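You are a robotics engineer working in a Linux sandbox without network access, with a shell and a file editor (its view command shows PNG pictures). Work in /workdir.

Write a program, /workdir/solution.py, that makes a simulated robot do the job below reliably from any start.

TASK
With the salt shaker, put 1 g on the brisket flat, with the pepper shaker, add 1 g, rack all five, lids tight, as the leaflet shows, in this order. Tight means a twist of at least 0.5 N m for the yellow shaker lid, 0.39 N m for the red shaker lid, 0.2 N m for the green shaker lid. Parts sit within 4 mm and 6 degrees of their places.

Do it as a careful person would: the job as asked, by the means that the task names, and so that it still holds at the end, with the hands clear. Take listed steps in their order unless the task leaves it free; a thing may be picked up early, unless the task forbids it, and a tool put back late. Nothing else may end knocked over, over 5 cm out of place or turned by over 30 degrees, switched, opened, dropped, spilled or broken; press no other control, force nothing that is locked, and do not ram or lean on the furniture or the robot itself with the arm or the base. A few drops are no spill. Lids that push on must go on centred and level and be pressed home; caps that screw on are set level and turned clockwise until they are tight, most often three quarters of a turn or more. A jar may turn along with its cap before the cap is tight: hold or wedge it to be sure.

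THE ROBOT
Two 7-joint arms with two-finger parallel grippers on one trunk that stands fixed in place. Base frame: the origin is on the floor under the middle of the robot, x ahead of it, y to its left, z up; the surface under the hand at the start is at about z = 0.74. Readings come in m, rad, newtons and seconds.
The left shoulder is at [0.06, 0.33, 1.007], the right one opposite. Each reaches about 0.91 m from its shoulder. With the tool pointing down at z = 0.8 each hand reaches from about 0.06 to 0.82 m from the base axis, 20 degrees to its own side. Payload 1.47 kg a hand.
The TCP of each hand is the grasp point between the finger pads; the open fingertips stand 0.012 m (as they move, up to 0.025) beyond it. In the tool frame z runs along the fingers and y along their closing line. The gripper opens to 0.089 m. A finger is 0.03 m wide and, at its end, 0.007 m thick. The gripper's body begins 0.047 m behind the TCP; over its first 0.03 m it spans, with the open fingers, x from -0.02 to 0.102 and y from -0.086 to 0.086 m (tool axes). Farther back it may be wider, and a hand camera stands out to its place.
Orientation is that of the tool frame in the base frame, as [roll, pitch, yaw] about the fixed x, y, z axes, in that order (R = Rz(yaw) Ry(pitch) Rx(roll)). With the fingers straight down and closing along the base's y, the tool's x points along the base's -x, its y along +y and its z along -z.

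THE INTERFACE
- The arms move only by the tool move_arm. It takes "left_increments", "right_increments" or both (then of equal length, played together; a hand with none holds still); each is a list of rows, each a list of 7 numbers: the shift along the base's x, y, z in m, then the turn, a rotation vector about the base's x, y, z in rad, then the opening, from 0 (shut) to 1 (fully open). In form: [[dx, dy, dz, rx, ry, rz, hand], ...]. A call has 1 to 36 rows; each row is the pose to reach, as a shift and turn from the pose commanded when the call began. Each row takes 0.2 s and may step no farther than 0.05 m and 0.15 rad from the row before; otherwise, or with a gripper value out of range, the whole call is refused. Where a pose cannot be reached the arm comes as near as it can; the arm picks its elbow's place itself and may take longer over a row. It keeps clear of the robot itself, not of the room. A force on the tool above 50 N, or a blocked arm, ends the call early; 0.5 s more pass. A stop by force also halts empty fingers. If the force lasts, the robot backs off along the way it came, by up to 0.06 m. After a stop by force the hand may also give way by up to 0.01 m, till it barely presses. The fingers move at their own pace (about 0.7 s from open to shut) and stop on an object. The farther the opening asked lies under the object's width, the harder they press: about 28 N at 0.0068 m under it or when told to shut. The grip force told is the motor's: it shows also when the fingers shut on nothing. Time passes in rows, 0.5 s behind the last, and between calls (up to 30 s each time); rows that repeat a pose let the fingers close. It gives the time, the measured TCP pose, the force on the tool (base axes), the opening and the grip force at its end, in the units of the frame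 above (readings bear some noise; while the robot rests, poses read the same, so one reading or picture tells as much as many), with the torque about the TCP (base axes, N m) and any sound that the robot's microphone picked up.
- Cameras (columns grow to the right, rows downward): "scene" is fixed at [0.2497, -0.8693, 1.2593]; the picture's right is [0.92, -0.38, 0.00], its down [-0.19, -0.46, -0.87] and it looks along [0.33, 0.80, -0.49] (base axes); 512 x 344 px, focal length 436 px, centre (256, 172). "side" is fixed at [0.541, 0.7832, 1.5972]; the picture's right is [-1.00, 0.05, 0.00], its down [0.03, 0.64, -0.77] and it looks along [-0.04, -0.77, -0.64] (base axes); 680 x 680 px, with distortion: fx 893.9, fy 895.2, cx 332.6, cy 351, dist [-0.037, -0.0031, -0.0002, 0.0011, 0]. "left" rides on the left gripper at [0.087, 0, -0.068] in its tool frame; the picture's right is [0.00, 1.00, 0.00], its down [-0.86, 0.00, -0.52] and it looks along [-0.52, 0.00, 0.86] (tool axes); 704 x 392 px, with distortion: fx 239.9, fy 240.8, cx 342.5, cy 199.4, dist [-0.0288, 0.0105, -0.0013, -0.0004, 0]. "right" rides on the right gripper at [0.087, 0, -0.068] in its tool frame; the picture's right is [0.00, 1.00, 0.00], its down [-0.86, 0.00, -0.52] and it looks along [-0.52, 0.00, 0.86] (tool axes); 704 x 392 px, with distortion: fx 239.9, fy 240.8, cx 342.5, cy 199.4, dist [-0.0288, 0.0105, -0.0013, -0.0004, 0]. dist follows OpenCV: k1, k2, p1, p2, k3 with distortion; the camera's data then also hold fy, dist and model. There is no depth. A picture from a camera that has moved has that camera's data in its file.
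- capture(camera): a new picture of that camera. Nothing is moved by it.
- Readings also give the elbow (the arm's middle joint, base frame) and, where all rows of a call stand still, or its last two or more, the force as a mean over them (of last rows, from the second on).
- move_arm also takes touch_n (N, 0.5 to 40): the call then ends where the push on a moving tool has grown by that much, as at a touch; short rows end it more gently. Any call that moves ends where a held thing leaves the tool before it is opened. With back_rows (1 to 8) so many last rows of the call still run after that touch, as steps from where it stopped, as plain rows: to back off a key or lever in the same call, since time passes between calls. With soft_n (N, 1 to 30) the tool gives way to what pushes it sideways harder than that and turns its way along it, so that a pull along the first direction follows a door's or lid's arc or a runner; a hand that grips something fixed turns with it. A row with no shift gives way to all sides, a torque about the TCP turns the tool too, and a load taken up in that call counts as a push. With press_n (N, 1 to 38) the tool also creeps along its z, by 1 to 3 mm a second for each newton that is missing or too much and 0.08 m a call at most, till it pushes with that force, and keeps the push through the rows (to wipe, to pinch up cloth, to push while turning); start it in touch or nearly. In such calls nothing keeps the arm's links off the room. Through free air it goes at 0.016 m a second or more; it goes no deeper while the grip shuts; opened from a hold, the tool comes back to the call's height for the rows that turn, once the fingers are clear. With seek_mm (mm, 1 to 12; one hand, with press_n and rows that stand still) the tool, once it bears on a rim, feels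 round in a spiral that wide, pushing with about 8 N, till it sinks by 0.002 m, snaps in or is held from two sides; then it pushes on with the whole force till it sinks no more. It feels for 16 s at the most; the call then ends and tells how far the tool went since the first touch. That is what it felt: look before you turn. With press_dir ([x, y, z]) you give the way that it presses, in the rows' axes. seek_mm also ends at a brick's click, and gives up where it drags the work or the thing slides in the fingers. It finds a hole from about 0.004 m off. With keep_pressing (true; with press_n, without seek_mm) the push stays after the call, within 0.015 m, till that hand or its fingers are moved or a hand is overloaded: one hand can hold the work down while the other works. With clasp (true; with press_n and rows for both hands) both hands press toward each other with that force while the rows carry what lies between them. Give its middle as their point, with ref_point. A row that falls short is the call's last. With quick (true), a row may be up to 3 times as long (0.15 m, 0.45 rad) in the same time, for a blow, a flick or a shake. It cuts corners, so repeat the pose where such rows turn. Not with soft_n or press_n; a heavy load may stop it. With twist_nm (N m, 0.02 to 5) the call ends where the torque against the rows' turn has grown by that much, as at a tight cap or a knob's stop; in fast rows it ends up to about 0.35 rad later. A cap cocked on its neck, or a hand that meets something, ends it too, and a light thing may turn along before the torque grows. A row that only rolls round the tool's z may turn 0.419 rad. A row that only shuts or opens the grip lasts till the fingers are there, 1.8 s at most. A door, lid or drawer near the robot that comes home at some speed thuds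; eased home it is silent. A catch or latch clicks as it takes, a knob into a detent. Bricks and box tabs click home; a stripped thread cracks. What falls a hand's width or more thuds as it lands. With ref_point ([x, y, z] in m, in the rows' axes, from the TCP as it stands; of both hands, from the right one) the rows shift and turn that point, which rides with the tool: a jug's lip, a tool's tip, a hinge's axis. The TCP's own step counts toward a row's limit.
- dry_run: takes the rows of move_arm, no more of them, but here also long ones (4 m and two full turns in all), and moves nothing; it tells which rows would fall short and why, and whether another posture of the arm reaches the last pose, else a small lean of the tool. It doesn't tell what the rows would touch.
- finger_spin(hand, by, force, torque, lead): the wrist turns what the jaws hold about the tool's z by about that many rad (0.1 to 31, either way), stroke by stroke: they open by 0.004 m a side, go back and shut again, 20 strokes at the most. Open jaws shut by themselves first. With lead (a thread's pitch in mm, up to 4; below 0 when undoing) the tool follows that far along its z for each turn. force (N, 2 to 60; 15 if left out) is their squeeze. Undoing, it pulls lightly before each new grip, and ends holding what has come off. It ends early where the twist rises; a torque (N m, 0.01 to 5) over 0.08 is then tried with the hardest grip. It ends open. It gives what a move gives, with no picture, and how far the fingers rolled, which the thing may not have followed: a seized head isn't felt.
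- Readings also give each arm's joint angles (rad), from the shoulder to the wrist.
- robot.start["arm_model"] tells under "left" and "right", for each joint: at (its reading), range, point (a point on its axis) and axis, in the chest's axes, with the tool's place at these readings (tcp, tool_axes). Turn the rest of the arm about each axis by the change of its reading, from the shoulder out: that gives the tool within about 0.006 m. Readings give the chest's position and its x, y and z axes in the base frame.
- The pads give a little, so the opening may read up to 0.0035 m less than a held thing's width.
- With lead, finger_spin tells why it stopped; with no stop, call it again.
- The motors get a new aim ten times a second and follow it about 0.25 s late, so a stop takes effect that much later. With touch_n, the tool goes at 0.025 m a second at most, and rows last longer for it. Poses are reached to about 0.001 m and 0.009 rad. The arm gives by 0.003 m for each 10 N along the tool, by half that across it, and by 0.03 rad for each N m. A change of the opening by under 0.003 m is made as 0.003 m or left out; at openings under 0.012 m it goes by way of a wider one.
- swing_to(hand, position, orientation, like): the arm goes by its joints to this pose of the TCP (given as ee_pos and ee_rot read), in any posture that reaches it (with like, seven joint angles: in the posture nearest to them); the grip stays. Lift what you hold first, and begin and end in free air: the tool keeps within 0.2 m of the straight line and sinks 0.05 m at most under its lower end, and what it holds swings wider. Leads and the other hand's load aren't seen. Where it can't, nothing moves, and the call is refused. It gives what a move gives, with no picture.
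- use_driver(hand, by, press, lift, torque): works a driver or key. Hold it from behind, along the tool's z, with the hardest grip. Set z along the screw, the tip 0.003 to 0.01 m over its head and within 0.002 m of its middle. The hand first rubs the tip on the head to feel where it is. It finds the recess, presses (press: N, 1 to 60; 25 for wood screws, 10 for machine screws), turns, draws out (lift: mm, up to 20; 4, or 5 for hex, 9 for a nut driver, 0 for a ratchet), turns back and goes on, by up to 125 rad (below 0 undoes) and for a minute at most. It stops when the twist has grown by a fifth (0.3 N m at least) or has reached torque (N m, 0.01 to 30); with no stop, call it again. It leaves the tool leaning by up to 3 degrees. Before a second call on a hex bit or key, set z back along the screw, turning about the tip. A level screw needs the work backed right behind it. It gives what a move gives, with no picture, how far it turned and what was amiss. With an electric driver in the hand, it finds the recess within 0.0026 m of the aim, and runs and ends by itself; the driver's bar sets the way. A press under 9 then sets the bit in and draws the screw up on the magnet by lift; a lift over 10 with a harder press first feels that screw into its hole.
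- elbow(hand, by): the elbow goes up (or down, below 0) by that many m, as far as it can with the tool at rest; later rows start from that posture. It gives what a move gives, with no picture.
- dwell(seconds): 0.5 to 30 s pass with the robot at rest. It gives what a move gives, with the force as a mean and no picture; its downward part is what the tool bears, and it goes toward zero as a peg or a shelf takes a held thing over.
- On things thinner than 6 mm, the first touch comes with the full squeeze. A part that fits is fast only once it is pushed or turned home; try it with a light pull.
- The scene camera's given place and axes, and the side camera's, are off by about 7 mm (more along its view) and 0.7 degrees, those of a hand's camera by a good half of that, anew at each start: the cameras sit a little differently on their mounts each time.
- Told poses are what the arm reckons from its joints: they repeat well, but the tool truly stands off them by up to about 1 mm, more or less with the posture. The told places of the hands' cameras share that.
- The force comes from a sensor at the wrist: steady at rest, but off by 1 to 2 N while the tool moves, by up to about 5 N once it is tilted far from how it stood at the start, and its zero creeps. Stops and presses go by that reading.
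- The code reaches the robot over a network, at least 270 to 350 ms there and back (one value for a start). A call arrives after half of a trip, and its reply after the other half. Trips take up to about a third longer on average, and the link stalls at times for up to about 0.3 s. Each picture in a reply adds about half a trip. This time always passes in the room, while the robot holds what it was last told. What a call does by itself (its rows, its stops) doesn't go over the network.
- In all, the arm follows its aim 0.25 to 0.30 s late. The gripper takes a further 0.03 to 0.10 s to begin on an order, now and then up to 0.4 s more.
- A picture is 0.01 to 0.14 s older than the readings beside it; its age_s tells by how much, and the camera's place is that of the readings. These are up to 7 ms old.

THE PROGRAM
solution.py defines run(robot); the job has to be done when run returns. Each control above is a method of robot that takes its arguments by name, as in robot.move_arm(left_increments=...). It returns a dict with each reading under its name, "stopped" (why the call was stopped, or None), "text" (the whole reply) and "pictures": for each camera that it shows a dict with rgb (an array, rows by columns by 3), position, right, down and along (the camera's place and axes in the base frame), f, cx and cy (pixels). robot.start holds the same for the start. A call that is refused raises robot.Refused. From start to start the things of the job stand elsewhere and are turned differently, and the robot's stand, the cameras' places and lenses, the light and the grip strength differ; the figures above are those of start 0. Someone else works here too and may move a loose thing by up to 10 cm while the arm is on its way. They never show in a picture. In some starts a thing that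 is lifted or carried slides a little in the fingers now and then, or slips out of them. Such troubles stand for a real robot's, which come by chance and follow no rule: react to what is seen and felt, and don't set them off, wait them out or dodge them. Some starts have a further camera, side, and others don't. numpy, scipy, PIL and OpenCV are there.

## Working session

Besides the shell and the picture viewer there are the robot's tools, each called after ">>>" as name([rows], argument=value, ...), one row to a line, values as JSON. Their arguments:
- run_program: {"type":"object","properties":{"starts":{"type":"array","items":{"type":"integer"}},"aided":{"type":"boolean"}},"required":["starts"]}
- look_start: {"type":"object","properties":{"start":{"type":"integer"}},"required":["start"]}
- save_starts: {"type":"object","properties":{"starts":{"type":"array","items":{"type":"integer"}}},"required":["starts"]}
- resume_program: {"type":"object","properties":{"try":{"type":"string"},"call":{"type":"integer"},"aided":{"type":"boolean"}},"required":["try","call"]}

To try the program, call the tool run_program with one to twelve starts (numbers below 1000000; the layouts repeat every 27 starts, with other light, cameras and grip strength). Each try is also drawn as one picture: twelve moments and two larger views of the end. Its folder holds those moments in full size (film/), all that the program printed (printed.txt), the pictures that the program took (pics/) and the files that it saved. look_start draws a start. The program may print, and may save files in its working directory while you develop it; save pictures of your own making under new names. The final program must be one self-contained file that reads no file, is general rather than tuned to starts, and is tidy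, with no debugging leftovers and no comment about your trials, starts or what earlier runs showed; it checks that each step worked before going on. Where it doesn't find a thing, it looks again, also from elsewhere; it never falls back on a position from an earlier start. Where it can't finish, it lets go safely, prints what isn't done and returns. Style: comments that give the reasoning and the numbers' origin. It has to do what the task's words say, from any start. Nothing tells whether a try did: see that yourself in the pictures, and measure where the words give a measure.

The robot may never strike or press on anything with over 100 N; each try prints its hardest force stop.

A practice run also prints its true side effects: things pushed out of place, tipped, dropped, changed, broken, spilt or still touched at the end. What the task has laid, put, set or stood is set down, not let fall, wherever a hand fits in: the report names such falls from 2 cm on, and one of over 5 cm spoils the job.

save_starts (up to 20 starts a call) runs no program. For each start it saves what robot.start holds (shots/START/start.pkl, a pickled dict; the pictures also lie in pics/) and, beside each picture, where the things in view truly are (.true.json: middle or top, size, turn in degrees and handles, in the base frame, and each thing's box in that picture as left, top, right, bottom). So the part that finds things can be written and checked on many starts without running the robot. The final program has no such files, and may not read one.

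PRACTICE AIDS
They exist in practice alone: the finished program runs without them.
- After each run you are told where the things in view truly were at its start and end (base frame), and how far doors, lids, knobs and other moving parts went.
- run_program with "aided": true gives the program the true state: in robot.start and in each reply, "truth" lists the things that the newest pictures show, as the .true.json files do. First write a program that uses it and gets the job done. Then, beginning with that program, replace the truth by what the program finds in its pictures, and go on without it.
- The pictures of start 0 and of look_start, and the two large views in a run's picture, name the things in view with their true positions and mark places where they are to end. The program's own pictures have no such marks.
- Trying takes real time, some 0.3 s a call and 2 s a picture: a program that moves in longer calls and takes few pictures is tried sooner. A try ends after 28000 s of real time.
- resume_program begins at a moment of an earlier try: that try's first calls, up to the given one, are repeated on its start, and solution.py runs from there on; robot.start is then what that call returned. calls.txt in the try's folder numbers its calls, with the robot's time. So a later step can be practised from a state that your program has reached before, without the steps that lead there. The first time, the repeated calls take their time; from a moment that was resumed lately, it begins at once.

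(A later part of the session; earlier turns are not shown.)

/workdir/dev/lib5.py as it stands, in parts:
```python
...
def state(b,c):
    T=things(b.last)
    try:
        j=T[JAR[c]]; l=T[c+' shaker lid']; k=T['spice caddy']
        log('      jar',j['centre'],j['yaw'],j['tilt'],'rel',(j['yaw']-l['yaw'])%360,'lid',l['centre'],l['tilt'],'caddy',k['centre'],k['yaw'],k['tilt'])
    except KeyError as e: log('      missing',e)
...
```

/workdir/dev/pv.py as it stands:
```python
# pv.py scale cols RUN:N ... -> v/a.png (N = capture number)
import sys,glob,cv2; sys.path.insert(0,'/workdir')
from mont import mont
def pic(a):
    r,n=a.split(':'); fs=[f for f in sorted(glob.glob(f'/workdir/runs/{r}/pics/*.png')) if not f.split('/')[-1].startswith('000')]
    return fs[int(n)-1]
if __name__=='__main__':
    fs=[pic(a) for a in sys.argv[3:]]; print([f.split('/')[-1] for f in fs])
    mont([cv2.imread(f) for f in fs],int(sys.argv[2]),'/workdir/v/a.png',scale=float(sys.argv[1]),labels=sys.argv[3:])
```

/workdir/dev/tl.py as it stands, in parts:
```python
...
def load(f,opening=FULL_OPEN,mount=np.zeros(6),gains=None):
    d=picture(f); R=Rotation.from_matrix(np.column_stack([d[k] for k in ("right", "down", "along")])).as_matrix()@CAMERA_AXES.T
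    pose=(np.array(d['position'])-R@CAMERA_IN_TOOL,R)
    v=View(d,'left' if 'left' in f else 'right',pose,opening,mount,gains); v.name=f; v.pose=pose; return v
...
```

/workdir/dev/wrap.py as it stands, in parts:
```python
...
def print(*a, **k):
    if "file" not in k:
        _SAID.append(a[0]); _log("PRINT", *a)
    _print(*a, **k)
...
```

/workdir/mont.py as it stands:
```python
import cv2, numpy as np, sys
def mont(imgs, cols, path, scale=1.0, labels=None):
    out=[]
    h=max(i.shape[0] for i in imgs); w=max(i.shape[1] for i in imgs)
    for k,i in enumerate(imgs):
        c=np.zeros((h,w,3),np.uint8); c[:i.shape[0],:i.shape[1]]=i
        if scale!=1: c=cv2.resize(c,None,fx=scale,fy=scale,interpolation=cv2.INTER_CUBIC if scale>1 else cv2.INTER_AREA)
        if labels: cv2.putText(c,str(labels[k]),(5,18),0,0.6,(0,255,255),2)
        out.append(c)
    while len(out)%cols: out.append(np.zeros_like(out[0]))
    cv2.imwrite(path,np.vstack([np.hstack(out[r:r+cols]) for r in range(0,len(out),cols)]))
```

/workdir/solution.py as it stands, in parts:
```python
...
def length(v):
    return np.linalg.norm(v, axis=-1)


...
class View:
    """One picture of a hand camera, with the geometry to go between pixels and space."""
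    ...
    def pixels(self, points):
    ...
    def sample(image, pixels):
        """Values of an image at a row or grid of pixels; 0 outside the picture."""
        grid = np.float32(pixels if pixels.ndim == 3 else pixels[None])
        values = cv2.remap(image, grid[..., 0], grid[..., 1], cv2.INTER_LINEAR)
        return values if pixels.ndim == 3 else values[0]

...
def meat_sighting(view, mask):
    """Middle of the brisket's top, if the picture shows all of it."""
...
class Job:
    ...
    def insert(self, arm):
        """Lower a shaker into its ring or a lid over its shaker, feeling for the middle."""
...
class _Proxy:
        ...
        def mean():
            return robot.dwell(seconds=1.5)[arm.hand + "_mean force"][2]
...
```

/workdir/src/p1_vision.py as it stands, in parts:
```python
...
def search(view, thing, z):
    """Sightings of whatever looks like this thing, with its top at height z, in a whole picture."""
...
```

```bash
cd /workdir && python3 - <<'E'
import glob,re,numpy as np
from scipy import stats
for d in sorted(glob.glob('runs/0[23][0789]_*')):
    try: L=open(d+'/log.txt').read()
    except: continue
    m=re.search(r'DOSE colour (\w+)',L)
    W=[np.array(eval(x)) for x in re.findall(r'DOSE weights (\[.*?\])',L)]
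    if not W: continue
    print(d,m and m[1],re.findall(r'DOSE shaken (\d+)',L),[(len(w),round(np.median(w),3),round(stats.trim_mean(w,0.2),3),round(1.48*np.median(abs(w-np.median(w))),3)) for w in W])
E
grep -h 'DOSE weights' runs/030_start252/log.txt runs/030_start261/log.txt runs/030_start245/log.txt
```

```text
runs/027_start108 white [] [(14, np.float64(1.73), np.float64(1.75), np.float64(0.163)), (14, np.float64(1.81), np.float64(1.816), np.float64(0.17))]
runs/027_start110 black [] [(14, np.float64(1.062), np.float64(1.092), np.float64(0.126)), (14, np.float64(1.035), np.float64(1.009), np.float64(0.115))]
runs/027_start113 white [] [(14, np.float64(1.818), np.float64(1.802), np.float64(0.141)), (14, np.float64(1.705), np.float64(1.72), np.float64(0.148))]
runs/027_start116 black [] [(14, np.float64(1.085), np.float64(1.087), np.float64(0.07)), (14, np.float64(0.988), np.float64(1.0), np.float64(0.059))]
runs/027_start117 white [] [(14, np.float64(1.828), np.float64(1.837), np.float64(0.074)), (14, np.float64(1.718), np.float64(1.725), np.float64(0.074))]
runs/027_start121 black [] [(14, np.float64(1.102), np.float64(1.09), np.float64(0.078)), (14, np.float64(1.012), np.float64(1.011), np.float64(0.067))]
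runs/027_start124 white [] [(14, np.float64(1.797), np.float64(1.804), np.float64(0.137)), (14, np.float64(1.75), np.float64(1.788), np.float64(0.167))]
runs/027_start125 black [] [(14, np.float64(1.068), np.float64(1.068), np.float64(0.048)), (14, np.float64(1.015), np.float64(1.014), np.float64(0.104))]
runs/027_start126 white [] [(14, np.float64(1.77), np.float64(1.79), np.float64(0.122)), (14, np.float64(1.768), np.float64(1.775), np.float64(0.122))]
runs/027_start127 black [] [(14, np.float64(1.072), np.float64(1.082), np.float64(0.07)), (14, np.float64(1.055), np.float64(1.055), np.float64(0.141))]
runs/027_start129 white [] [(14, np.float64(1.82), np.float64(1.842), np.float64(0.048))]
runs/027_start131 black [] [(14, np.float64(1.092), np.float64(1.099), np.float64(0.041)), (14, np.float64(0.995), np.float64(0.989), np.float64(0.059))]
runs/029_start108 white ['0', '0', '1', '12'] [(24, np.float64(1.86), np.float64(1.837), np.float64(0.126)), (24, np.float64(1.53), np.float64(1.487), np.float64(0.192))]
runs/029_start113 white ['0', '0', '1', '12'] [(24, np.float64(1.87), np.float64(1.868), np.float64(0.133)), (24, np.float64(1.625), np.float64(1.614), np.float64(0.311))]
runs/029_start117 white ['0', '0', '1', '12'] [(24, np.float64(1.795), np.float64(1.795), np.float64(0.133)), (24, np.float64(1.7), np.float64(1.711), np.float64(0.118))]
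runs/029_start124 white ['0', '0', '1'] [(24, np.float64(1.835), np.float64(1.846), np.float64(0.126))]
runs/029_start125 black ['0', '0'] [(24, np.float64(1.085), np.float64(1.082), np.float64(0.052))]
runs/029_start126 white ['0', '0', '1', '12'] [(24, np.float64(1.83), np.float64(1.829), np.float64(0.104)), (24, np.float64(1.625), np.float64(1.616), np.float64(0.215))]
runs/029_start127 white ['0', '0', '1', '12'] [(24, np.float64(1.82), np.float64(1.819), np.float64(0.059)), (24, np.float64(1.765), np.float64(1.774), np.float64(0.052))]
runs/029_start152 black ['0', '0', '1', '10'] [(24, np.float64(1.085), np.float64(1.085), np.float64(0.037)), (24, np.float64(1.02), np.float64(1.009), np.float64(0.044))]
runs/029_start179 black ['0', '0', '1', '10'] [(24, np.float64(1.08), np.float64(1.083), np.float64(0.03)), (24, np.float64(1.03), np.float64(1.025), np.float64(0.03))]
runs/029_start206 black ['0', '0', '1', '10'] [(24, np.float64(1.085), np.float64(1.082), np.float64(0.044)), (24, np.float64(1.02), np.float64(1.016), np.float64(0.044))]
runs/029_start233 black ['0', '0', '1', '10'] [(24, np.float64(1.08), np.float64(1.076), np.float64(0.044)), (24, np.float64(1.06), np.float64(1.06), np.float64(0.03))]
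runs/029_start260 black [] [(24, np.float64(1.08), np.float64(1.074), np.float64(0.044))]
runs/030_start233 black ['1', '6', '25', '25'] [(20, np.float64(1.09), np.float64(1.096), np.float64(0.03))]
runs/030_start243 white ['1', '3', '14'] [(20, np.float64(1.825), np.float64(1.848), np.float64(0.178)), (28, np.float64(1.785), np.float64(1.788), np.float64(0.074))]
runs/030_start245 black ['1', '6', '25'] [(20, np.float64(1.125), np.float64(1.138), np.float64(0.059)), (28, np.float64(1.02), np.float64(1.021), np.float64(0.044))]
runs/030_start248 white ['1', '3', '14'] [(20, np.float64(1.82), np.float64(1.821), np.float64(0.074)), (28, np.float64(1.78), np.float64(1.782), np.float64(0.044))]
runs/030_start251 black ['1', '6', '25'] [(20, np.float64(1.09), np.float64(1.084), np.float64(0.015)), (28, np.float64(1.03), np.float64(1.028), np.float64(0.015))]
runs/030_start252 white ['1', '3', '14'] [(20, np.float64(1.795), np.float64(1.797), np.float64(0.081)), (28, np.float64(1.79), np.float64(1.793), np.float64(0.089))]
runs/030_start256 black ['1', '6', '25'] [(20, np.float64(1.09), np.float64(1.092), np.float64(0.067)), (28, np.float64(1.025), np.float64(1.021), np.float64(0.074))]
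runs/030_start259 black ['1', '6', '25'] [(20, np.float64(1.09), np.float64(1.087), np.float64(0.03)), (28, np.float64(1.03), np.float64(1.03), np.float64(0.03))]
runs/030_start261 white ['1', '3', '14'] [(20, np.float64(1.77), np.float64(1.771), np.float64(0.155)), (28, np.float64(1.76), np.float64(1.769), np.float64(0.074))]
runs/030_start262 white ['1', '3', '14'] [(20, np.float64(1.84), np.float64(1.839), np.float64(0.052)), (28, np.float64(1.76), np.float64(1.768), np.float64(0.067))]
runs/030_start264 white ['1', '3', '14'] [(20, np.float64(1.85), np.float64(1.847), np.float64(0.059)), (28, np.float64(1.79), np.float64(1.8), np.float64(0.052))]
runs/030_start266 black ['1', '6', '25'] [(20, np.float64(1.09), np.float64(1.088), np.float64(0.03)), (28, np.float64(1.025), np.float64(1.024), np.float64(0.022))]
DOSE weights [1.74, 1.88, 2.03, 1.85, 1.79, 1.8, 1.77, 1.81, 1.78, 1.79, 1.8, 1.98, 1.94, 1.74, 1.91, 1.7, 1.73, 1.74, 1.81, 1.68] median 1.795 wall 296
DOSE weights [1.72, 1.75, 1.85, 1.79, 1.88, 1.75, 1.86, 1.64, 1.88, 1.83, 1.9, 1.77, 1.89, 1.72, 1.79, 1.64, 1.96, 1.85, 1.79, 1.82, 1.7, 1.71, 1.79, 1.79, 1.85, 1.67, 1.74, 1.81] median 1.79 wall 2246
DOSE weights [2.06, 1.83, 1.63, 1.99, 1.87, 1.97, 1.88, 1.9, 1.78, 1.63, 1.72, 1.69, 1.61, 1.68, 1.83, 1.76, 1.82, 1.53, 1.37, 1.76] median 1.77 wall 239
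DOSE weights [1.77, 1.88, 1.89, 1.74, 1.8, 1.84, 1.74, 1.79, 1.73, 1.73, 1.81, 1.74, 1.59, 1.85, 1.76, 1.89, 1.48, 1.89, 1.67, 2.0, 1.76, 1.65, 1.57, 1.71, 1.78, 1.74, 1.74, 1.82] median 1.76 wall 2205
DOSE weights [1.09, 1.17, 1.12, 1.14, 1.1, 1.32, 1.21, 1.1, 1.09, 1.19, 1.12, 1.1, 0.9, 1.19, 1.17, 1.2, 1.13, 1.19, 1.12, 1.07] median 1.125 wall 220
DOSE weights [1.03, 1.3, 0.99, 1.01, 0.98, 1.01, 0.99, 1.04, 0.87, 0.97, 0.98, 1.02, 1.06, 0.85, 1.05, 1.02, 1.05, 1.01, 1.09, 1.04, 1.18, 1.09, 1.05, 1.08, 1.04, 0.97, 1.0, 0.98] median 1.02 wall 3725
```

```bash
cd /workdir && cat > dev/t_chk.py <<'E'
import sys,glob,cv2,json,re,numpy as np
sys.path.insert(0,'/workdir'); sys.path.insert(0,'/workdir/dev')
from pv import pic
import solution as S
from mont import mont
tiles=[]
for d in sorted(glob.glob('/workdir/runs/029_*')+glob.glob('/workdir/runs/030_*')):
    L=open(d+'/log.txt').read(); col=re.search(r'DOSE colour (\w+)',L)[1]; ns=[int(x) for x in re.findall(r'DOSE closeup (\d+)',L)]
    r=d.split('/')[-1]
    st={s['n']:s for s in map(json.loads,open(d+'/state.txt')) if 'n' in s}
    def view(n):
        f=pic(f'{r}:{n}'); j=json.load(open(f[:-4]+'.json')); j['rgb']=cv2.imread(f)[...,::-1]; s=st[n]
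        return S.View(j,'right',tuple(map(np.array,s['pose'])),s['width'],np.array(s['mounts']['right']),np.array(s['gains'])),s
    if len(ns)<6 or r.startswith('029'): continue
    out=[]
    a,s=view(ns[0]); meat=np.array(s['meat'])
    g=np.stack(np.meshgrid(np.arange(-120,121)*5e-4,np.arange(-120,121)*5e-4,[0],indexing='ij'),-1)[:,:,0]
    rad=S.length(g); g=g+meat
    for n in ns[2:6:2]:
        b,_=view(n)
        A,B=[np.log(v.sample(v.rgb,v.pixels(g))+10) for v in (a,b)]
        D=(B-A).mean(-1) if col=='white' else (B-A)[...,0]
        m=D[rad<0.03].mean()-np.median(D[(rad>0.045)&(rad<0.06)])
        out.append(round(float(m),3))
        tiles.append(np.uint8(np.clip(128+300*(B-A),0,255))[...,::-1])
    ms=S.meat_sighting(a,a.clear)
    print(r,col,out,None if ms is None else ((ms-meat)*1e3).round(), round(float(np.mean(a.sample(a.clear,a.pixels(g))[rad<0.06])),2))
mont(tiles,8,'/workdir/v/a.png',scale=0.7)
E
python3 dev/t_chk.py
```

```text
030_start233 black [-0.024, -0.173] None 1.0
030_start243 white [0.024, 0.105] None 1.0
030_start245 black [-0.024, -0.183] None 1.0
030_start248 white [0.026, 0.106] None 1.0
030_start251 black [-0.028, -0.171] None 1.0
030_start252 white [0.021, 0.089] None 1.0
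030_start256 black [-0.034, -0.187] None 1.0
030_start259 black [-0.026, -0.159] None 1.0
030_start261 white [0.025, 0.084] None 1.0
030_start262 white [0.027, 0.11] None 1.0
030_start264 white [0.029, 0.072] None 1.0
030_start266 black [-0.019, -0.174] None 1.0
```

View /workdir/v/a.png

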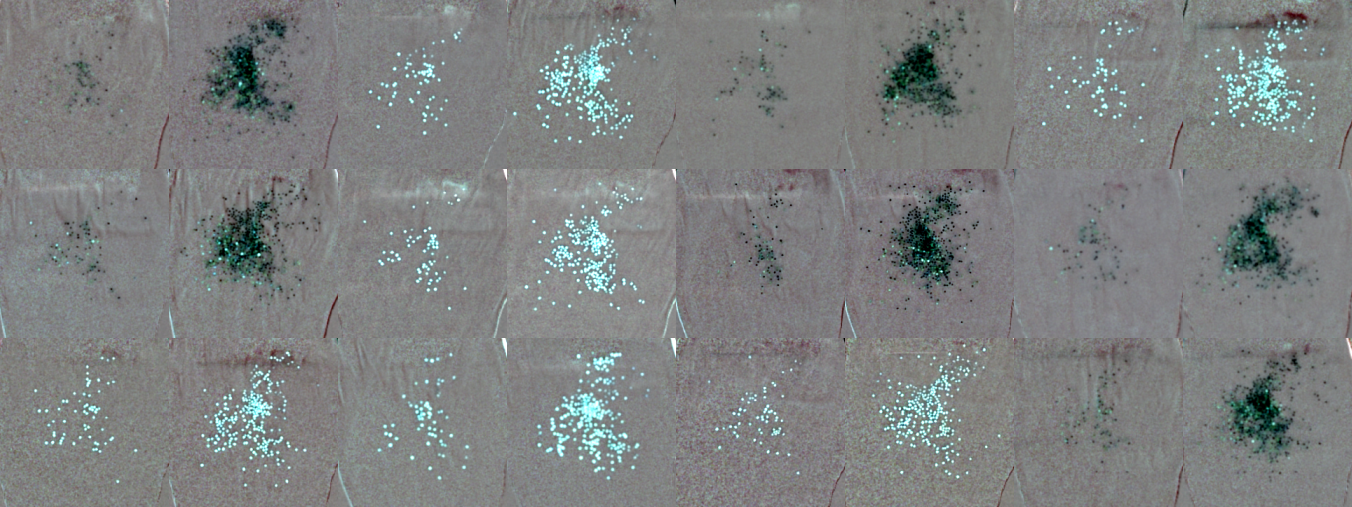

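```bash
cd /workdir && for d in runs/030_*; do echo "$d $(grep -h 'DOSE colour' $d/log.txt)"; grep -E 'DOSE shaken|load (wh|bl)|PRINT|side_hold Hold' $d/log.txt | sed 's/.*| load/   load/; s/cpu.*//' | uniq | tr '\n' ';' | sed 's/< side_hold//g; s/DOSE shaken/\n      SHAKEN/g' | cut -c1-260; echo; done
```

```text
runs/030_start233 DOSE colour black
 Hold(right lean 65 az -59 ret 0.0 cost 0.72) ;   load bl.s[1,-0,0] dgrasp[-0.0,-0.9,-0.1] ;
      SHAKEN 1 wall 317;   load bl.s[0,-1,-6]tilt4 dgrasp[-9.9,0.8,2.2] ; Hold(right lean 65 az -61 ret 0.0 cost 0.72) ;PRINT Trouble: the pepper shaker slipped out of the fingers; Hold(right lean 65 az -49 ret 0.0 cost 0.60) ;   load bl.s[-0,-0,-0] dgrasp[-0.
      SHAKEN 6 wall 864;   load bl.s[-0,-1,-0] dgrasp[0.0,0.1,0.1] ; Hold(right lean 65 az -49 ret 0.0 cost 0.60) ;   load bl.s[1,0,0] dgrasp[0.1,-0.6,0.2] ;
      SHAKEN 25 wall 2806;   load bl.s[7,-7,22]tilt32 dgrasp[0.0,0.0,0.0] ;   load bl.s[8,-5,22]tilt32 dgrasp[0.0,0.0,0.0] ;   load bl.s[7,-6,22]tilt32 dgrasp[0.0,0.0,0.0] ;   load bl.s[8,-5,21]tilt31 dgrasp[0.0,0.0,0.0] ;   load bl.s[8,-8,25]tilt29 dgrasp[0.0
      SHAKEN 25 wall 6736;   load bl.s[5,-5,18]tilt18 dgrasp[0.0,0.0,0.0] ;   load bl.s[7,-4,17]tilt17 dgrasp[0.0,0.0,0.0] ;   load bl.s[6,-5,18]tilt16 dgrasp[0.0,0.0,0.0] ;   load bl.s[9,-5,23]tilt17 dgrasp[0.0,0.0,0.0] ;   load bl.s[8,-7,23]tilt16 dgrasp[0.0

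runs/030_start243 DOSE colour white
 Hold(right lean 55 az -35 ret 0.0 cost 0.76) ;   load wh.s[-1,-1,0] dgrasp[0.2,0.8,0.3] ;
      SHAKEN 1 wall 301;   load wh.s[-1,-1,3] dgrasp[-2.4,0.5,3.5] ; Hold(right lean 55 az -36 ret 0.0 cost 0.74) ;   load wh.s[-1,-1,0] dgrasp[0.1,0.8,0.2] ;
      SHAKEN 3 wall 480;   load wh.s[-0,-1,4]tilt2 dgrasp[5.3,0.4,-0.6] ; Hold(right lean 55 az -36 ret 0.0 cost 0.73) ;   load wh.s[-1,-1,0]tilt1 dgrasp[-0.2,1.2,-0.3] ;
      SHAKEN 14 wall 1483;   load wh.s[-5,1,5]tilt4 dgrasp[-8.3,-0.3,9.5] ; Hold(right lean 55 az -36 ret 0.0 cost 0.73) ;

runs/030_start245 DOSE colour black
 Hold(right lean 55 az 10 ret 0.0 cost 0.86) ; Hold(right lean 55 az 10 ret 0.0 cost 0.85) ;   load bl.s[-1,-1,0] dgrasp[0.0,0.4,0.1] ;
      SHAKEN 1 wall 301;   load bl.s[-1,-1,-0] dgrasp[-0.0,0.7,-0.1] ; Hold(right lean 55 az 10 ret 0.0 cost 0.81) ;   load bl.s[-2,-1,-0] dgrasp[0.2,0.1,0.2] ;
      SHAKEN 6 wall 651;   load bl.s[-1,-1,-0] dgrasp[0.2,0.8,0.3] ; Hold(right lean 55 az 10 ret 0.0 cost 0.81) ;   load bl.s[-1,-1,-0] dgrasp[0.4,0.5,0.5] ;
      SHAKEN 25 wall 2822;   load bl.s[-0,-1,0] dgrasp[0.5,0.4,0.7] ; Hold(right lean 55 az 10 ret 0.0 cost 0.90) ;

runs/030_start248 DOSE colour white
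 Hold(right lean 55 az -19 ret 0.0 cost 0.73) ; Hold(right lean 55 az -15 ret 0.0 cost 0.92) ; Hold(right lean 65 az -108 ret 0.0 cost 1.52) ; Hold(right lean 65 az -40 ret 0.0 cost 0.49) ; Hold(right lean 55 az -11 ret 0.0 cost 0.85) ; Hold(right lean 65 az -
      SHAKEN 1 wall 354;   load wh.s[2,-1,1] dgrasp[-0.1,-0.2,-0.2] ; Hold(right lean 55 az -34 ret 0.0 cost 0.63) ;   load wh.s[1,-0,0] dgrasp[-0.1,0.2,-0.1] ;
      SHAKEN 3 wall 545;   load wh.s[2,-1,2]tilt1 dgrasp[1.4,-0.6,2.0] ; Hold(right lean 55 az -33 ret 0.0 cost 0.64) ;   load wh.s[1,-1,0] dgrasp[-0.1,0.5,-0.1] ;
      SHAKEN 14 wall 1584;   load wh.s[0,1,2]tilt2 dgrasp[-8.0,-0.2,8.0] ; Hold(right lean 55 az -33 ret 0.0 cost 0.62) ;

runs/030_start251 DOSE colour black
 Hold(right lean 65 az -90 ret 0.0 cost 0.87) ; Hold(right lean 65 az -90 ret 0.0 cost 0.89) ;   load bl.s[0,1,0] dgrasp[-0.1,-0.6,-0.2] ;
      SHAKEN 1 wall 295;   load bl.s[0,1,0] dgrasp[0.1,0.1,0.2] ; Hold(right lean 65 az -104 ret 0.0 cost 0.96) ;   load bl.s[0,1,1] dgrasp[0.2,-0.0,0.3] ;
      SHAKEN 6 wall 649;   load bl.s[-0,-0,-0] dgrasp[0.2,-0.1,0.4] ; Hold(right lean 65 az -104 ret 0.0 cost 0.96) ;   load bl.s[1,1,0] dgrasp[0.0,-0.2,0.1] ;
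      SHAKEN 25 wall 2840;   load bl.s[0,1,-1]tilt1 dgrasp[0.1,0.0,0.1] ; Hold(right lean 65 az -104 ret 0.0 cost 0.96) ;

runs/030_start252 DOSE colour white
 Hold(right lean 65 az 3 ret 0.0 cost 2.64) ; Hold(right lean 65 az 1 ret 0.0 cost 2.75) ; Hold(right lean 55 az 4 ret 0.0 cost 1.04) ; Hold(right lean 65 az -15 ret 0.0 cost 2.52) ; Hold(right lean 65 az -17 ret 0.0 cost 2.68) ; Hold(right lean 65 az -9 ret 0
      SHAKEN 1 wall 370;   load wh.s[0,-1,-1] dgrasp[0.3,0.4,0.6] ; Hold(right lean 65 az 3 ret 0.0 cost 2.76) ;   load wh.s[1,-1,-0] dgrasp[0.2,0.6,0.4] ;
      SHAKEN 3 wall 541;   load wh.s[1,-0,0] dgrasp[0.1,0.2,0.3] ; Hold(right lean 65 az 3 ret 0.0 cost 2.85) ;   load wh.s[0,-1,-1] dgrasp[0.1,0.2,0.3] ;
      SHAKEN 14 wall 1539;   load wh.s[2,0,6]tilt4 dgrasp[0.0,0.0,0.0] ; Hold(right lean 65 az 3 ret 0.0 cost 2.61) ;

runs/030_start256 DOSE colour black
 Hold(right lean 55 az -26 ret 0.0 cost 1.27) ; Hold(right lean 55 az -40 ret 0.0 cost 1.08) ; Hold(right lean 65 az -51 ret 0.0 cost 0.70) ; Hold(right lean 55 az -7 ret 0.0 cost 1.00) ; Hold(right lean 65 az -62 ret 0.0 cost 1.27) ; Hold(right lean 65 az -40
      SHAKEN 1 wall 393;   load bl.s[0,-0,0] dgrasp[0.1,0.2,0.2] ; Hold(right lean 55 az -26 ret 0.0 cost 1.61) ;   load bl.s[0,0,-0] dgrasp[-0.0,-0.8,-0.1] ;
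      SHAKEN 6 wall 776;   load bl.s[1,-0,-0] dgrasp[0.2,0.1,0.3] ; Hold(right lean 55 az -26 ret 0.0 cost 1.75) ;   load bl.s[1,0,-0] dgrasp[-0.1,-0.6,-0.1] ;
      SHAKEN 25 wall 2977;   load bl.s[1,-0,-1] dgrasp[0.6,-0.2,0.8] ; Hold(right lean 55 az -26 ret 0.0 cost 1.16) ; Hold(right lean 55 az -40 ret 0.0 cost 1.08) ; Hold(right lean 65 az -51 ret 0.0 cost 0.66) ; Hold(right lean 55 az -7 ret 0.0 cost 1.00) ; Ho

runs/030_start259 DOSE colour black
 Hold(right lean 65 az -58 ret 0.0 cost 0.48) ; Hold(right lean 65 az -58 ret 0.0 cost 0.49) ;PRINT Trouble: the pepper shaker slipped out of the fingers; Hold(right lean 55 az -31 ret 0.0 cost 1.15) ;   load bl.s[-1,-0,0] dgrasp[0.2,0.9,0.3] ;
      SHAKEN 1 wall 431;   load bl.s[-1,-1,-0] dgrasp[0.1,-0.3,0.2] ; Hold(right lean 55 az -31 ret 0.0 cost 1.15) ;   load bl.s[-1,-0,0] dgrasp[-0.0,0.4,-0.0] ;
      SHAKEN 6 wall 776;   load bl.s[-1,-0,-1] dgrasp[-0.0,0.3,-0.0] ; Hold(right lean 55 az -31 ret 0.0 cost 1.31) ;   load bl.s[-1,-1,0] dgrasp[0.1,0.8,0.2] ;
      SHAKEN 25 wall 2930;   load bl.s[3,-3,-2]tilt5 dgrasp[0.7,-0.2,0.9] ; Hold(right lean 55 az -31 ret 0.0 cost 1.30) ;

runs/030_start261 DOSE colour white
 Hold(right lean 65 az -18 ret 0.0 cost 0.67) ; Hold(right lean 65 az -18 ret 0.0 cost 0.60) ;   load wh.s[-0,-1,-0] dgrasp[0.1,0.2,0.3] ;
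      SHAKEN 1 wall 313;   load wh.s[-1,0,-0] dgrasp[0.0,0.4,0.1] ; Hold(right lean 65 az -18 ret 0.0 cost 0.36) ;   load wh.s[-0,-0,0] dgrasp[0.0,1.0,0.1] ;
      SHAKEN 3 wall 491;   load wh.s[-1,-0,0] dgrasp[-0.0,-0.0,-0.0] ; Hold(right lean 65 az -18 ret 0.0 cost 0.36) ;   load wh.s[-0,0,-1] dgrasp[0.1,0.2,0.2] ;
      SHAKEN 14 wall 1465;   load wh.s[-1,0,0] dgrasp[-0.0,0.2,-0.0] ; Hold(right lean 65 az -18 ret 0.0 cost 0.36) ;

runs/030_start262 DOSE colour white
 Hold(right lean 65 az -63 ret 0.0 cost 1.16) ; Hold(right lean 65 az -63 ret 0.0 cost 1.14) ;   load wh.s[0,-1,-0]tilt1 dgrasp[0.3,-0.5,0.7] ;
      SHAKEN 1 wall 304;   load wh.s[0,-0,0] dgrasp[-0.3,-0.1,-0.7] ; Hold(right lean 65 az -63 ret 0.0 cost 1.40) ;   load wh.s[1,0,0] dgrasp[0.2,-1.1,0.4] ;
      SHAKEN 3 wall 472;   load wh.s[0,-0,0] dgrasp[-0.2,0.5,-0.4] ; Hold(right lean 65 az -63 ret 0.0 cost 1.49) ;   load wh.s[1,-1,-0] dgrasp[0.1,-0.9,0.2] ;
      SHAKEN 14 wall 1421;   load wh.s[1,-0,-2]tilt1 dgrasp[-9.1,0.4,2.7] ; Hold(right lean 65 az -63 ret 0.0 cost 1.72) ;

runs/030_start264 DOSE colour white
 Hold(right lean 65 az 12 ret 0.0 cost 0.24) ;   load wh.s[-2,-1,-0] dgrasp[-0.3,0.1,-0.6] ;
      SHAKEN 1 wall 295;   load wh.s[-1,-0,-0] dgrasp[0.2,0.6,0.5] ; Hold(right lean 65 az 11 ret 0.0 cost 0.24) ;   load wh.s[-1,-0,-0] dgrasp[0.1,-0.5,0.2] ;
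      SHAKEN 3 wall 484;   load wh.s[-3,0,16]tilt7 dgrasp[0.0,0.0,0.0] ;   load wh.s[-4,-1,1]tilt4 dgrasp[-14.2,0.9,6.2] ; Hold(right lean 65 az 11 ret 0.0 cost 0.24) ;   load wh.s[-0,-1,-0] dgrasp[0.1,0.2,0.3] ;
      SHAKEN 14 wall 1526;   load wh.s[-3,-1,2]tilt3 dgrasp[0.0,0.0,0.0] ; Hold(right lean 65 az 10 ret 0.0 cost 0.24) ;

runs/030_start266 DOSE colour black
 Hold(right lean 65 az -62 ret 0.0 cost 1.73) ; Hold(right lean 55 az -30 ret 0.0 cost 0.76) ; Hold(right lean 55 az -33 ret 0.0 cost 0.37) ; Hold(right lean 55 az -94 ret 0.0 cost 1.27) ; Hold(right lean 55 az -80 ret 0.0 cost 1.28) ; Hold(right lean 55 az -1
      SHAKEN 1 wall 396;   load bl.s[1,-0,0] dgrasp[-0.0,0.6,-0.0] ; Hold(right lean 65 az -63 ret 0.0 cost 2.61) ;   load bl.s[0,-0,0] dgrasp[-0.1,-0.0,-0.2] ;
      SHAKEN 6 wall 787;   load bl.s[-0,0,-0] dgrasp[0.3,-0.1,0.6] ; Hold(right lean 55 az -48 ret 0.0 cost 1.61) ;   load bl.s[0,-0,-0] dgrasp[0.0,-0.6,0.0] ;
      SHAKEN 25 wall 2881;   load bl.s[1,0,-1] dgrasp[0.6,0.6,0.9] ; Hold(right lean 55 az -48 ret 0.0 cost 1.51) ;
```

```bash
cd /workdir && awk '/DOSE shaken 1 /{f=1} f' runs/030_start264/log.txt | awk '/> take/{g=1} g' | head -60 | cut -c1-200
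```

```text
> take salt shaker _ t334
> reach_for salt shaker _ t334
< side_hold Hold(right lean 65 az 11 ret 0.0 cost 0.24) cpu 0.6
  168 swin r n0 t338.6 p[444.0,9.0,964.6] F[0.6,-0.6,-0.2] M[0.06,0.01,0.11] w88.7    q[0.91,-0.12,-0.01,2.48,-1.89,0.67,2.32]
  169 move r n2 t339.9 p[445.2,8.4,965.2] F[0.8,-0.5,-0.3] M[0.04,0.02,0.1] w88.7    
  170 capture right #23
  look  gr.l[-1,-1,1] re.l[-1,-1,0] ye.l[-1,-0,1] bl.l[-0,-1,1] wh.l[-1,-0,0] gr.r[2,-1,0] re.r[1,-1,0] ye.r[0,-1,0] bl.r[0,-1,0] wh.r[0,-1,0] gr.s[-1,-1,-0] ye.s[-0,-1,-0] wh.s[-1,-0,0]  cpu 0.3
  171 move r n4 t342.2 p[443.6,10.4,851.7] F[0.7,-0.4,-0.1] M[0.05,0.02,0.07] w63.5    
  172 capture right #24
  look  re.l[-2,-1,0] bl.l[-1,-1,1] wh.l[-1,-0,0] bl.r[-0,-1,0] wh.r[-0,-2,0] ye.s[-0,-1,-0] bl.s[0,-2,0] wh.s[-1,-0,0]  cpu 0.2
  173 move r n15 t346.7 p[444.7,8.6,792.9] F[0.6,-0.6,-0.1] M[0.04,0.02,0.09] w63.5 {'touch_n': 4}   
< reach_for Hold(right lean 65 az 11 ret 0.0 cost 0.24) cpu 1.1
  174 move r n1 t348.5 p[444.6,8.5,793.2] F[0.6,-0.7,-0.1] M[0.04,0.01,0.09] w49.3    
  175 move r n7 t350.7 p[444.0,9.1,964.6] F[0.7,-0.7,-2.0] M[0.04,0.02,0.09] w49.3    
  176 capture right #25
  look  gr.l[-1,-1,1] ye.l[-1,-1,1] gr.r[1,-1,0] re.r[1,-1,0] ye.r[-0,-1,0] bl.r[-0,-2,0] wh.r[-0,-1,0] gr.s[-1,-1,-0] bl.s[-0,-2,0] | load wh.s[-1,-0,-0] dgrasp[0.1,-0.5,0.2] cpu 0.3
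< take right cpu 1.4
  178 move r n12 t355.1 p[537.0,-387.3,964.9] F[-0.9,-0.2,-2.4] M[-0.04,-0.08,0.12] w49.3    
  179 move r n28 t361.7 p[533.9,-448.3,919.8] F[-1.1,-0.4,-2.4] M[-0.03,-0.06,0.17] w48.7    
  180 move r n4 t363.4 p[557.7,-437.7,920.0] F[-0.9,-0.4,-2.4] M[-0.04,-0.05,0.15] w48.7    
  181 move r n28 t369.8 p[514.6,-400.7,958.3] F[-0.9,-0.2,-2.2] M[-0.02,-0.08,0.12] w48.7    
  182 move r n4 t371.4 p[538.3,-387.0,965.0] F[-0.8,-0.2,-2.4] M[-0.04,-0.08,0.11] w48.7    
  183 move r n28 t377.9 p[534.5,-449.2,919.7] F[-0.7,-0.2,-2.3] M[-0.02,-0.06,0.12] w48.7    
  184 move r n4 t379.6 p[558.8,-437.3,919.8] F[-0.9,-0.1,-2.3] M[-0.02,-0.03,0.14] w48.7    
  185 move r n28 t386.1 p[514.0,-401.0,958.2] F[-0.7,-0.1,-2.2] M[-0.03,-0.06,0.09] w48.7    
  186 move r n4 t387.7 p[537.1,-387.9,965.0] F[-0.8,-0.2,-2.2] M[-0.04,-0.06,0.11] w48.7    
  187 move r n28 t394.1 p[533.5,-449.0,920.4] F[-0.7,0.1,-2.2] M[-0.02,-0.05,0.09] w48.7    
  188 move r n4 t395.8 p[558.3,-437.8,920.8] F[-1.1,0.0,-2.3] M[-0.03,-0.04,0.13] w48.7    
  189 move r n28 t402.3 p[514.0,-401.3,957.5] F[-0.9,-0.1,-2.5] M[-0.02,-0.09,0.11] w48.7    
  190 move r n4 t403.9 p[537.6,-388.5,964.3] F[-0.7,0.0,-2.2] M[-0.04,-0.06,0.09] w48.7    
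DOSE shaken 3 wall 484
> set_down right _ t404
< placing (Hold(right lean 65 az 11 ret 0.0 cost 0.24),_) cpu 0.1
  192 move r n12 t407.7 p[443.2,9.6,964.9] F[0.3,-0.4,-2.2] M[0.04,-0.01,0.07] w48.4    
  193 capture right #26
  look  gr.l[-1,-1,1] ye.l[-1,-1,1] gr.r[1,-1,0] re.r[1,-1,0] ye.r[-0,-1,0] bl.r[-0,-1,0] wh.r[-0,-1,0] gr.s[-1,-1,-0] bl.s[-0,-2,0] | load wh.s[-3,0,16]tilt7 dgrasp[0.0,0.0,0.0] cpu 0.3
  194 move r n4 t410.2 p[444.7,9.1,852.4] F[0.7,-0.3,-2.0] M[0.03,0.04,0.07] w48.4    
  195 move r n18 t413.2 p[444.7,8.4,811.8] F[0.6,-0.4,-2.0] M[0.05,0.03,0.08] w48.4 {'touch_n': 3} stopped in row 11 (right hand): the force on the tool changed by as much as was asked; the commanded 
  196 move r n7 t415.4 p[444.3,9.3,965.0] F[0.6,-0.4,-1.9] M[0.04,0.04,0.06] w48.4    
< placing (Hold(right lean 65 az 11 ret 0.0 cost 0.24),_) cpu 0.1
  198 move r n2 t417.1 p[439.7,-1.5,964.8] F[0.6,-0.4,-2.1] M[0.03,0.02,0.06] w48.4    
  199 capture right #27
  look  gr.l[-1,-0,1] ye.l[-1,-0,1] gr.r[2,-1,0] re.r[1,-1,0] ye.r[0,-0,0] bl.r[0,-1,0] wh.r[0,-1,0] gr.s[-1,-1,-0] bl.s[0,-2,0] | load wh.s[-4,-1,1]tilt4 dgrasp[-14.2,0.9,6.2] cpu 0.2
  200 move r n4 t419.4 p[439.6,-1.7,851.8] F[0.6,-0.2,-2.0] M[0.02,0.03,0.05] w48.4    
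  201 move r n15 t422.5 p[440.6,-0.7,810.3] F[0.6,-0.4,-2.0] M[0.03,0.02,0.06] w48.4 {'touch_n': 3} stopped in row 11 (right hand): the force on the tool changed by as much as was asked; the commanded
  202 move r n1 t423.8 p[440.0,-0.3,809.9] F[0.8,-0.3,-0.1] M[0.04,0.03,0.07] w64.1    
  203 move r n7 t426.1 p[440.0,-2.1,965.6] F[0.5,-0.4,-0.2] M[0.03,0.0,0.06] w64.1    
  204 swin r n0 t430.1 p[496.8,-395.1,970.4] F[0.5,0.0,-0.1] M[0.01,0.07,-0.01] w64.1    q[-0.14,-0.4,-0.01,2.64,0.22,0.38,-0.34]
  205 move r n5 t432.3 p[496.4,-394.5,826.8] F[0.5,0.0,0.1] M[0.01,0.06,0.01] w88.7    
  206 move r n2 t433.5 p[496.1,-394.7,826.7] F[0.4,-0.2,0.0] M[0.02,0.04,0.01] w88.7    
  207 capture right #28
DOSE closeup 28
  208 move r n3 t435.6 p[496.2,-395.0,866.7] F[0.5,-0.2,-0.2] M[0.04,0.05,0.0] w88.7    
  209 move r n5 t437.5 p[509.6,-394.7,857.3] F[0.3,0.1,-0.1] M[-0.01,0.04,0.0] w88.7    
  210 move r n3 t438.9 p[509.1,-394.6,816.6] F[0.2,0.1,0.0] M[-0.01,0.03,-0.01] w88.7    
  211 move r n2 t440.1 p[509.1,-394.6,816.8] F[0.3,0.1,0.1] M[-0.01,0.05,0.0] w88.7    
  212 capture right #29
DOSE closeup 29
  213 move r n5 t442.5 p[509.0,-395.3,967.5] F[0.5,0.0,-0.2] M[0.01,0.06,-0.01] w88.7    
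< side_hold Hold(right lean 65 az 11 ret 0.0 cost 0.24) cpu 0.6
```

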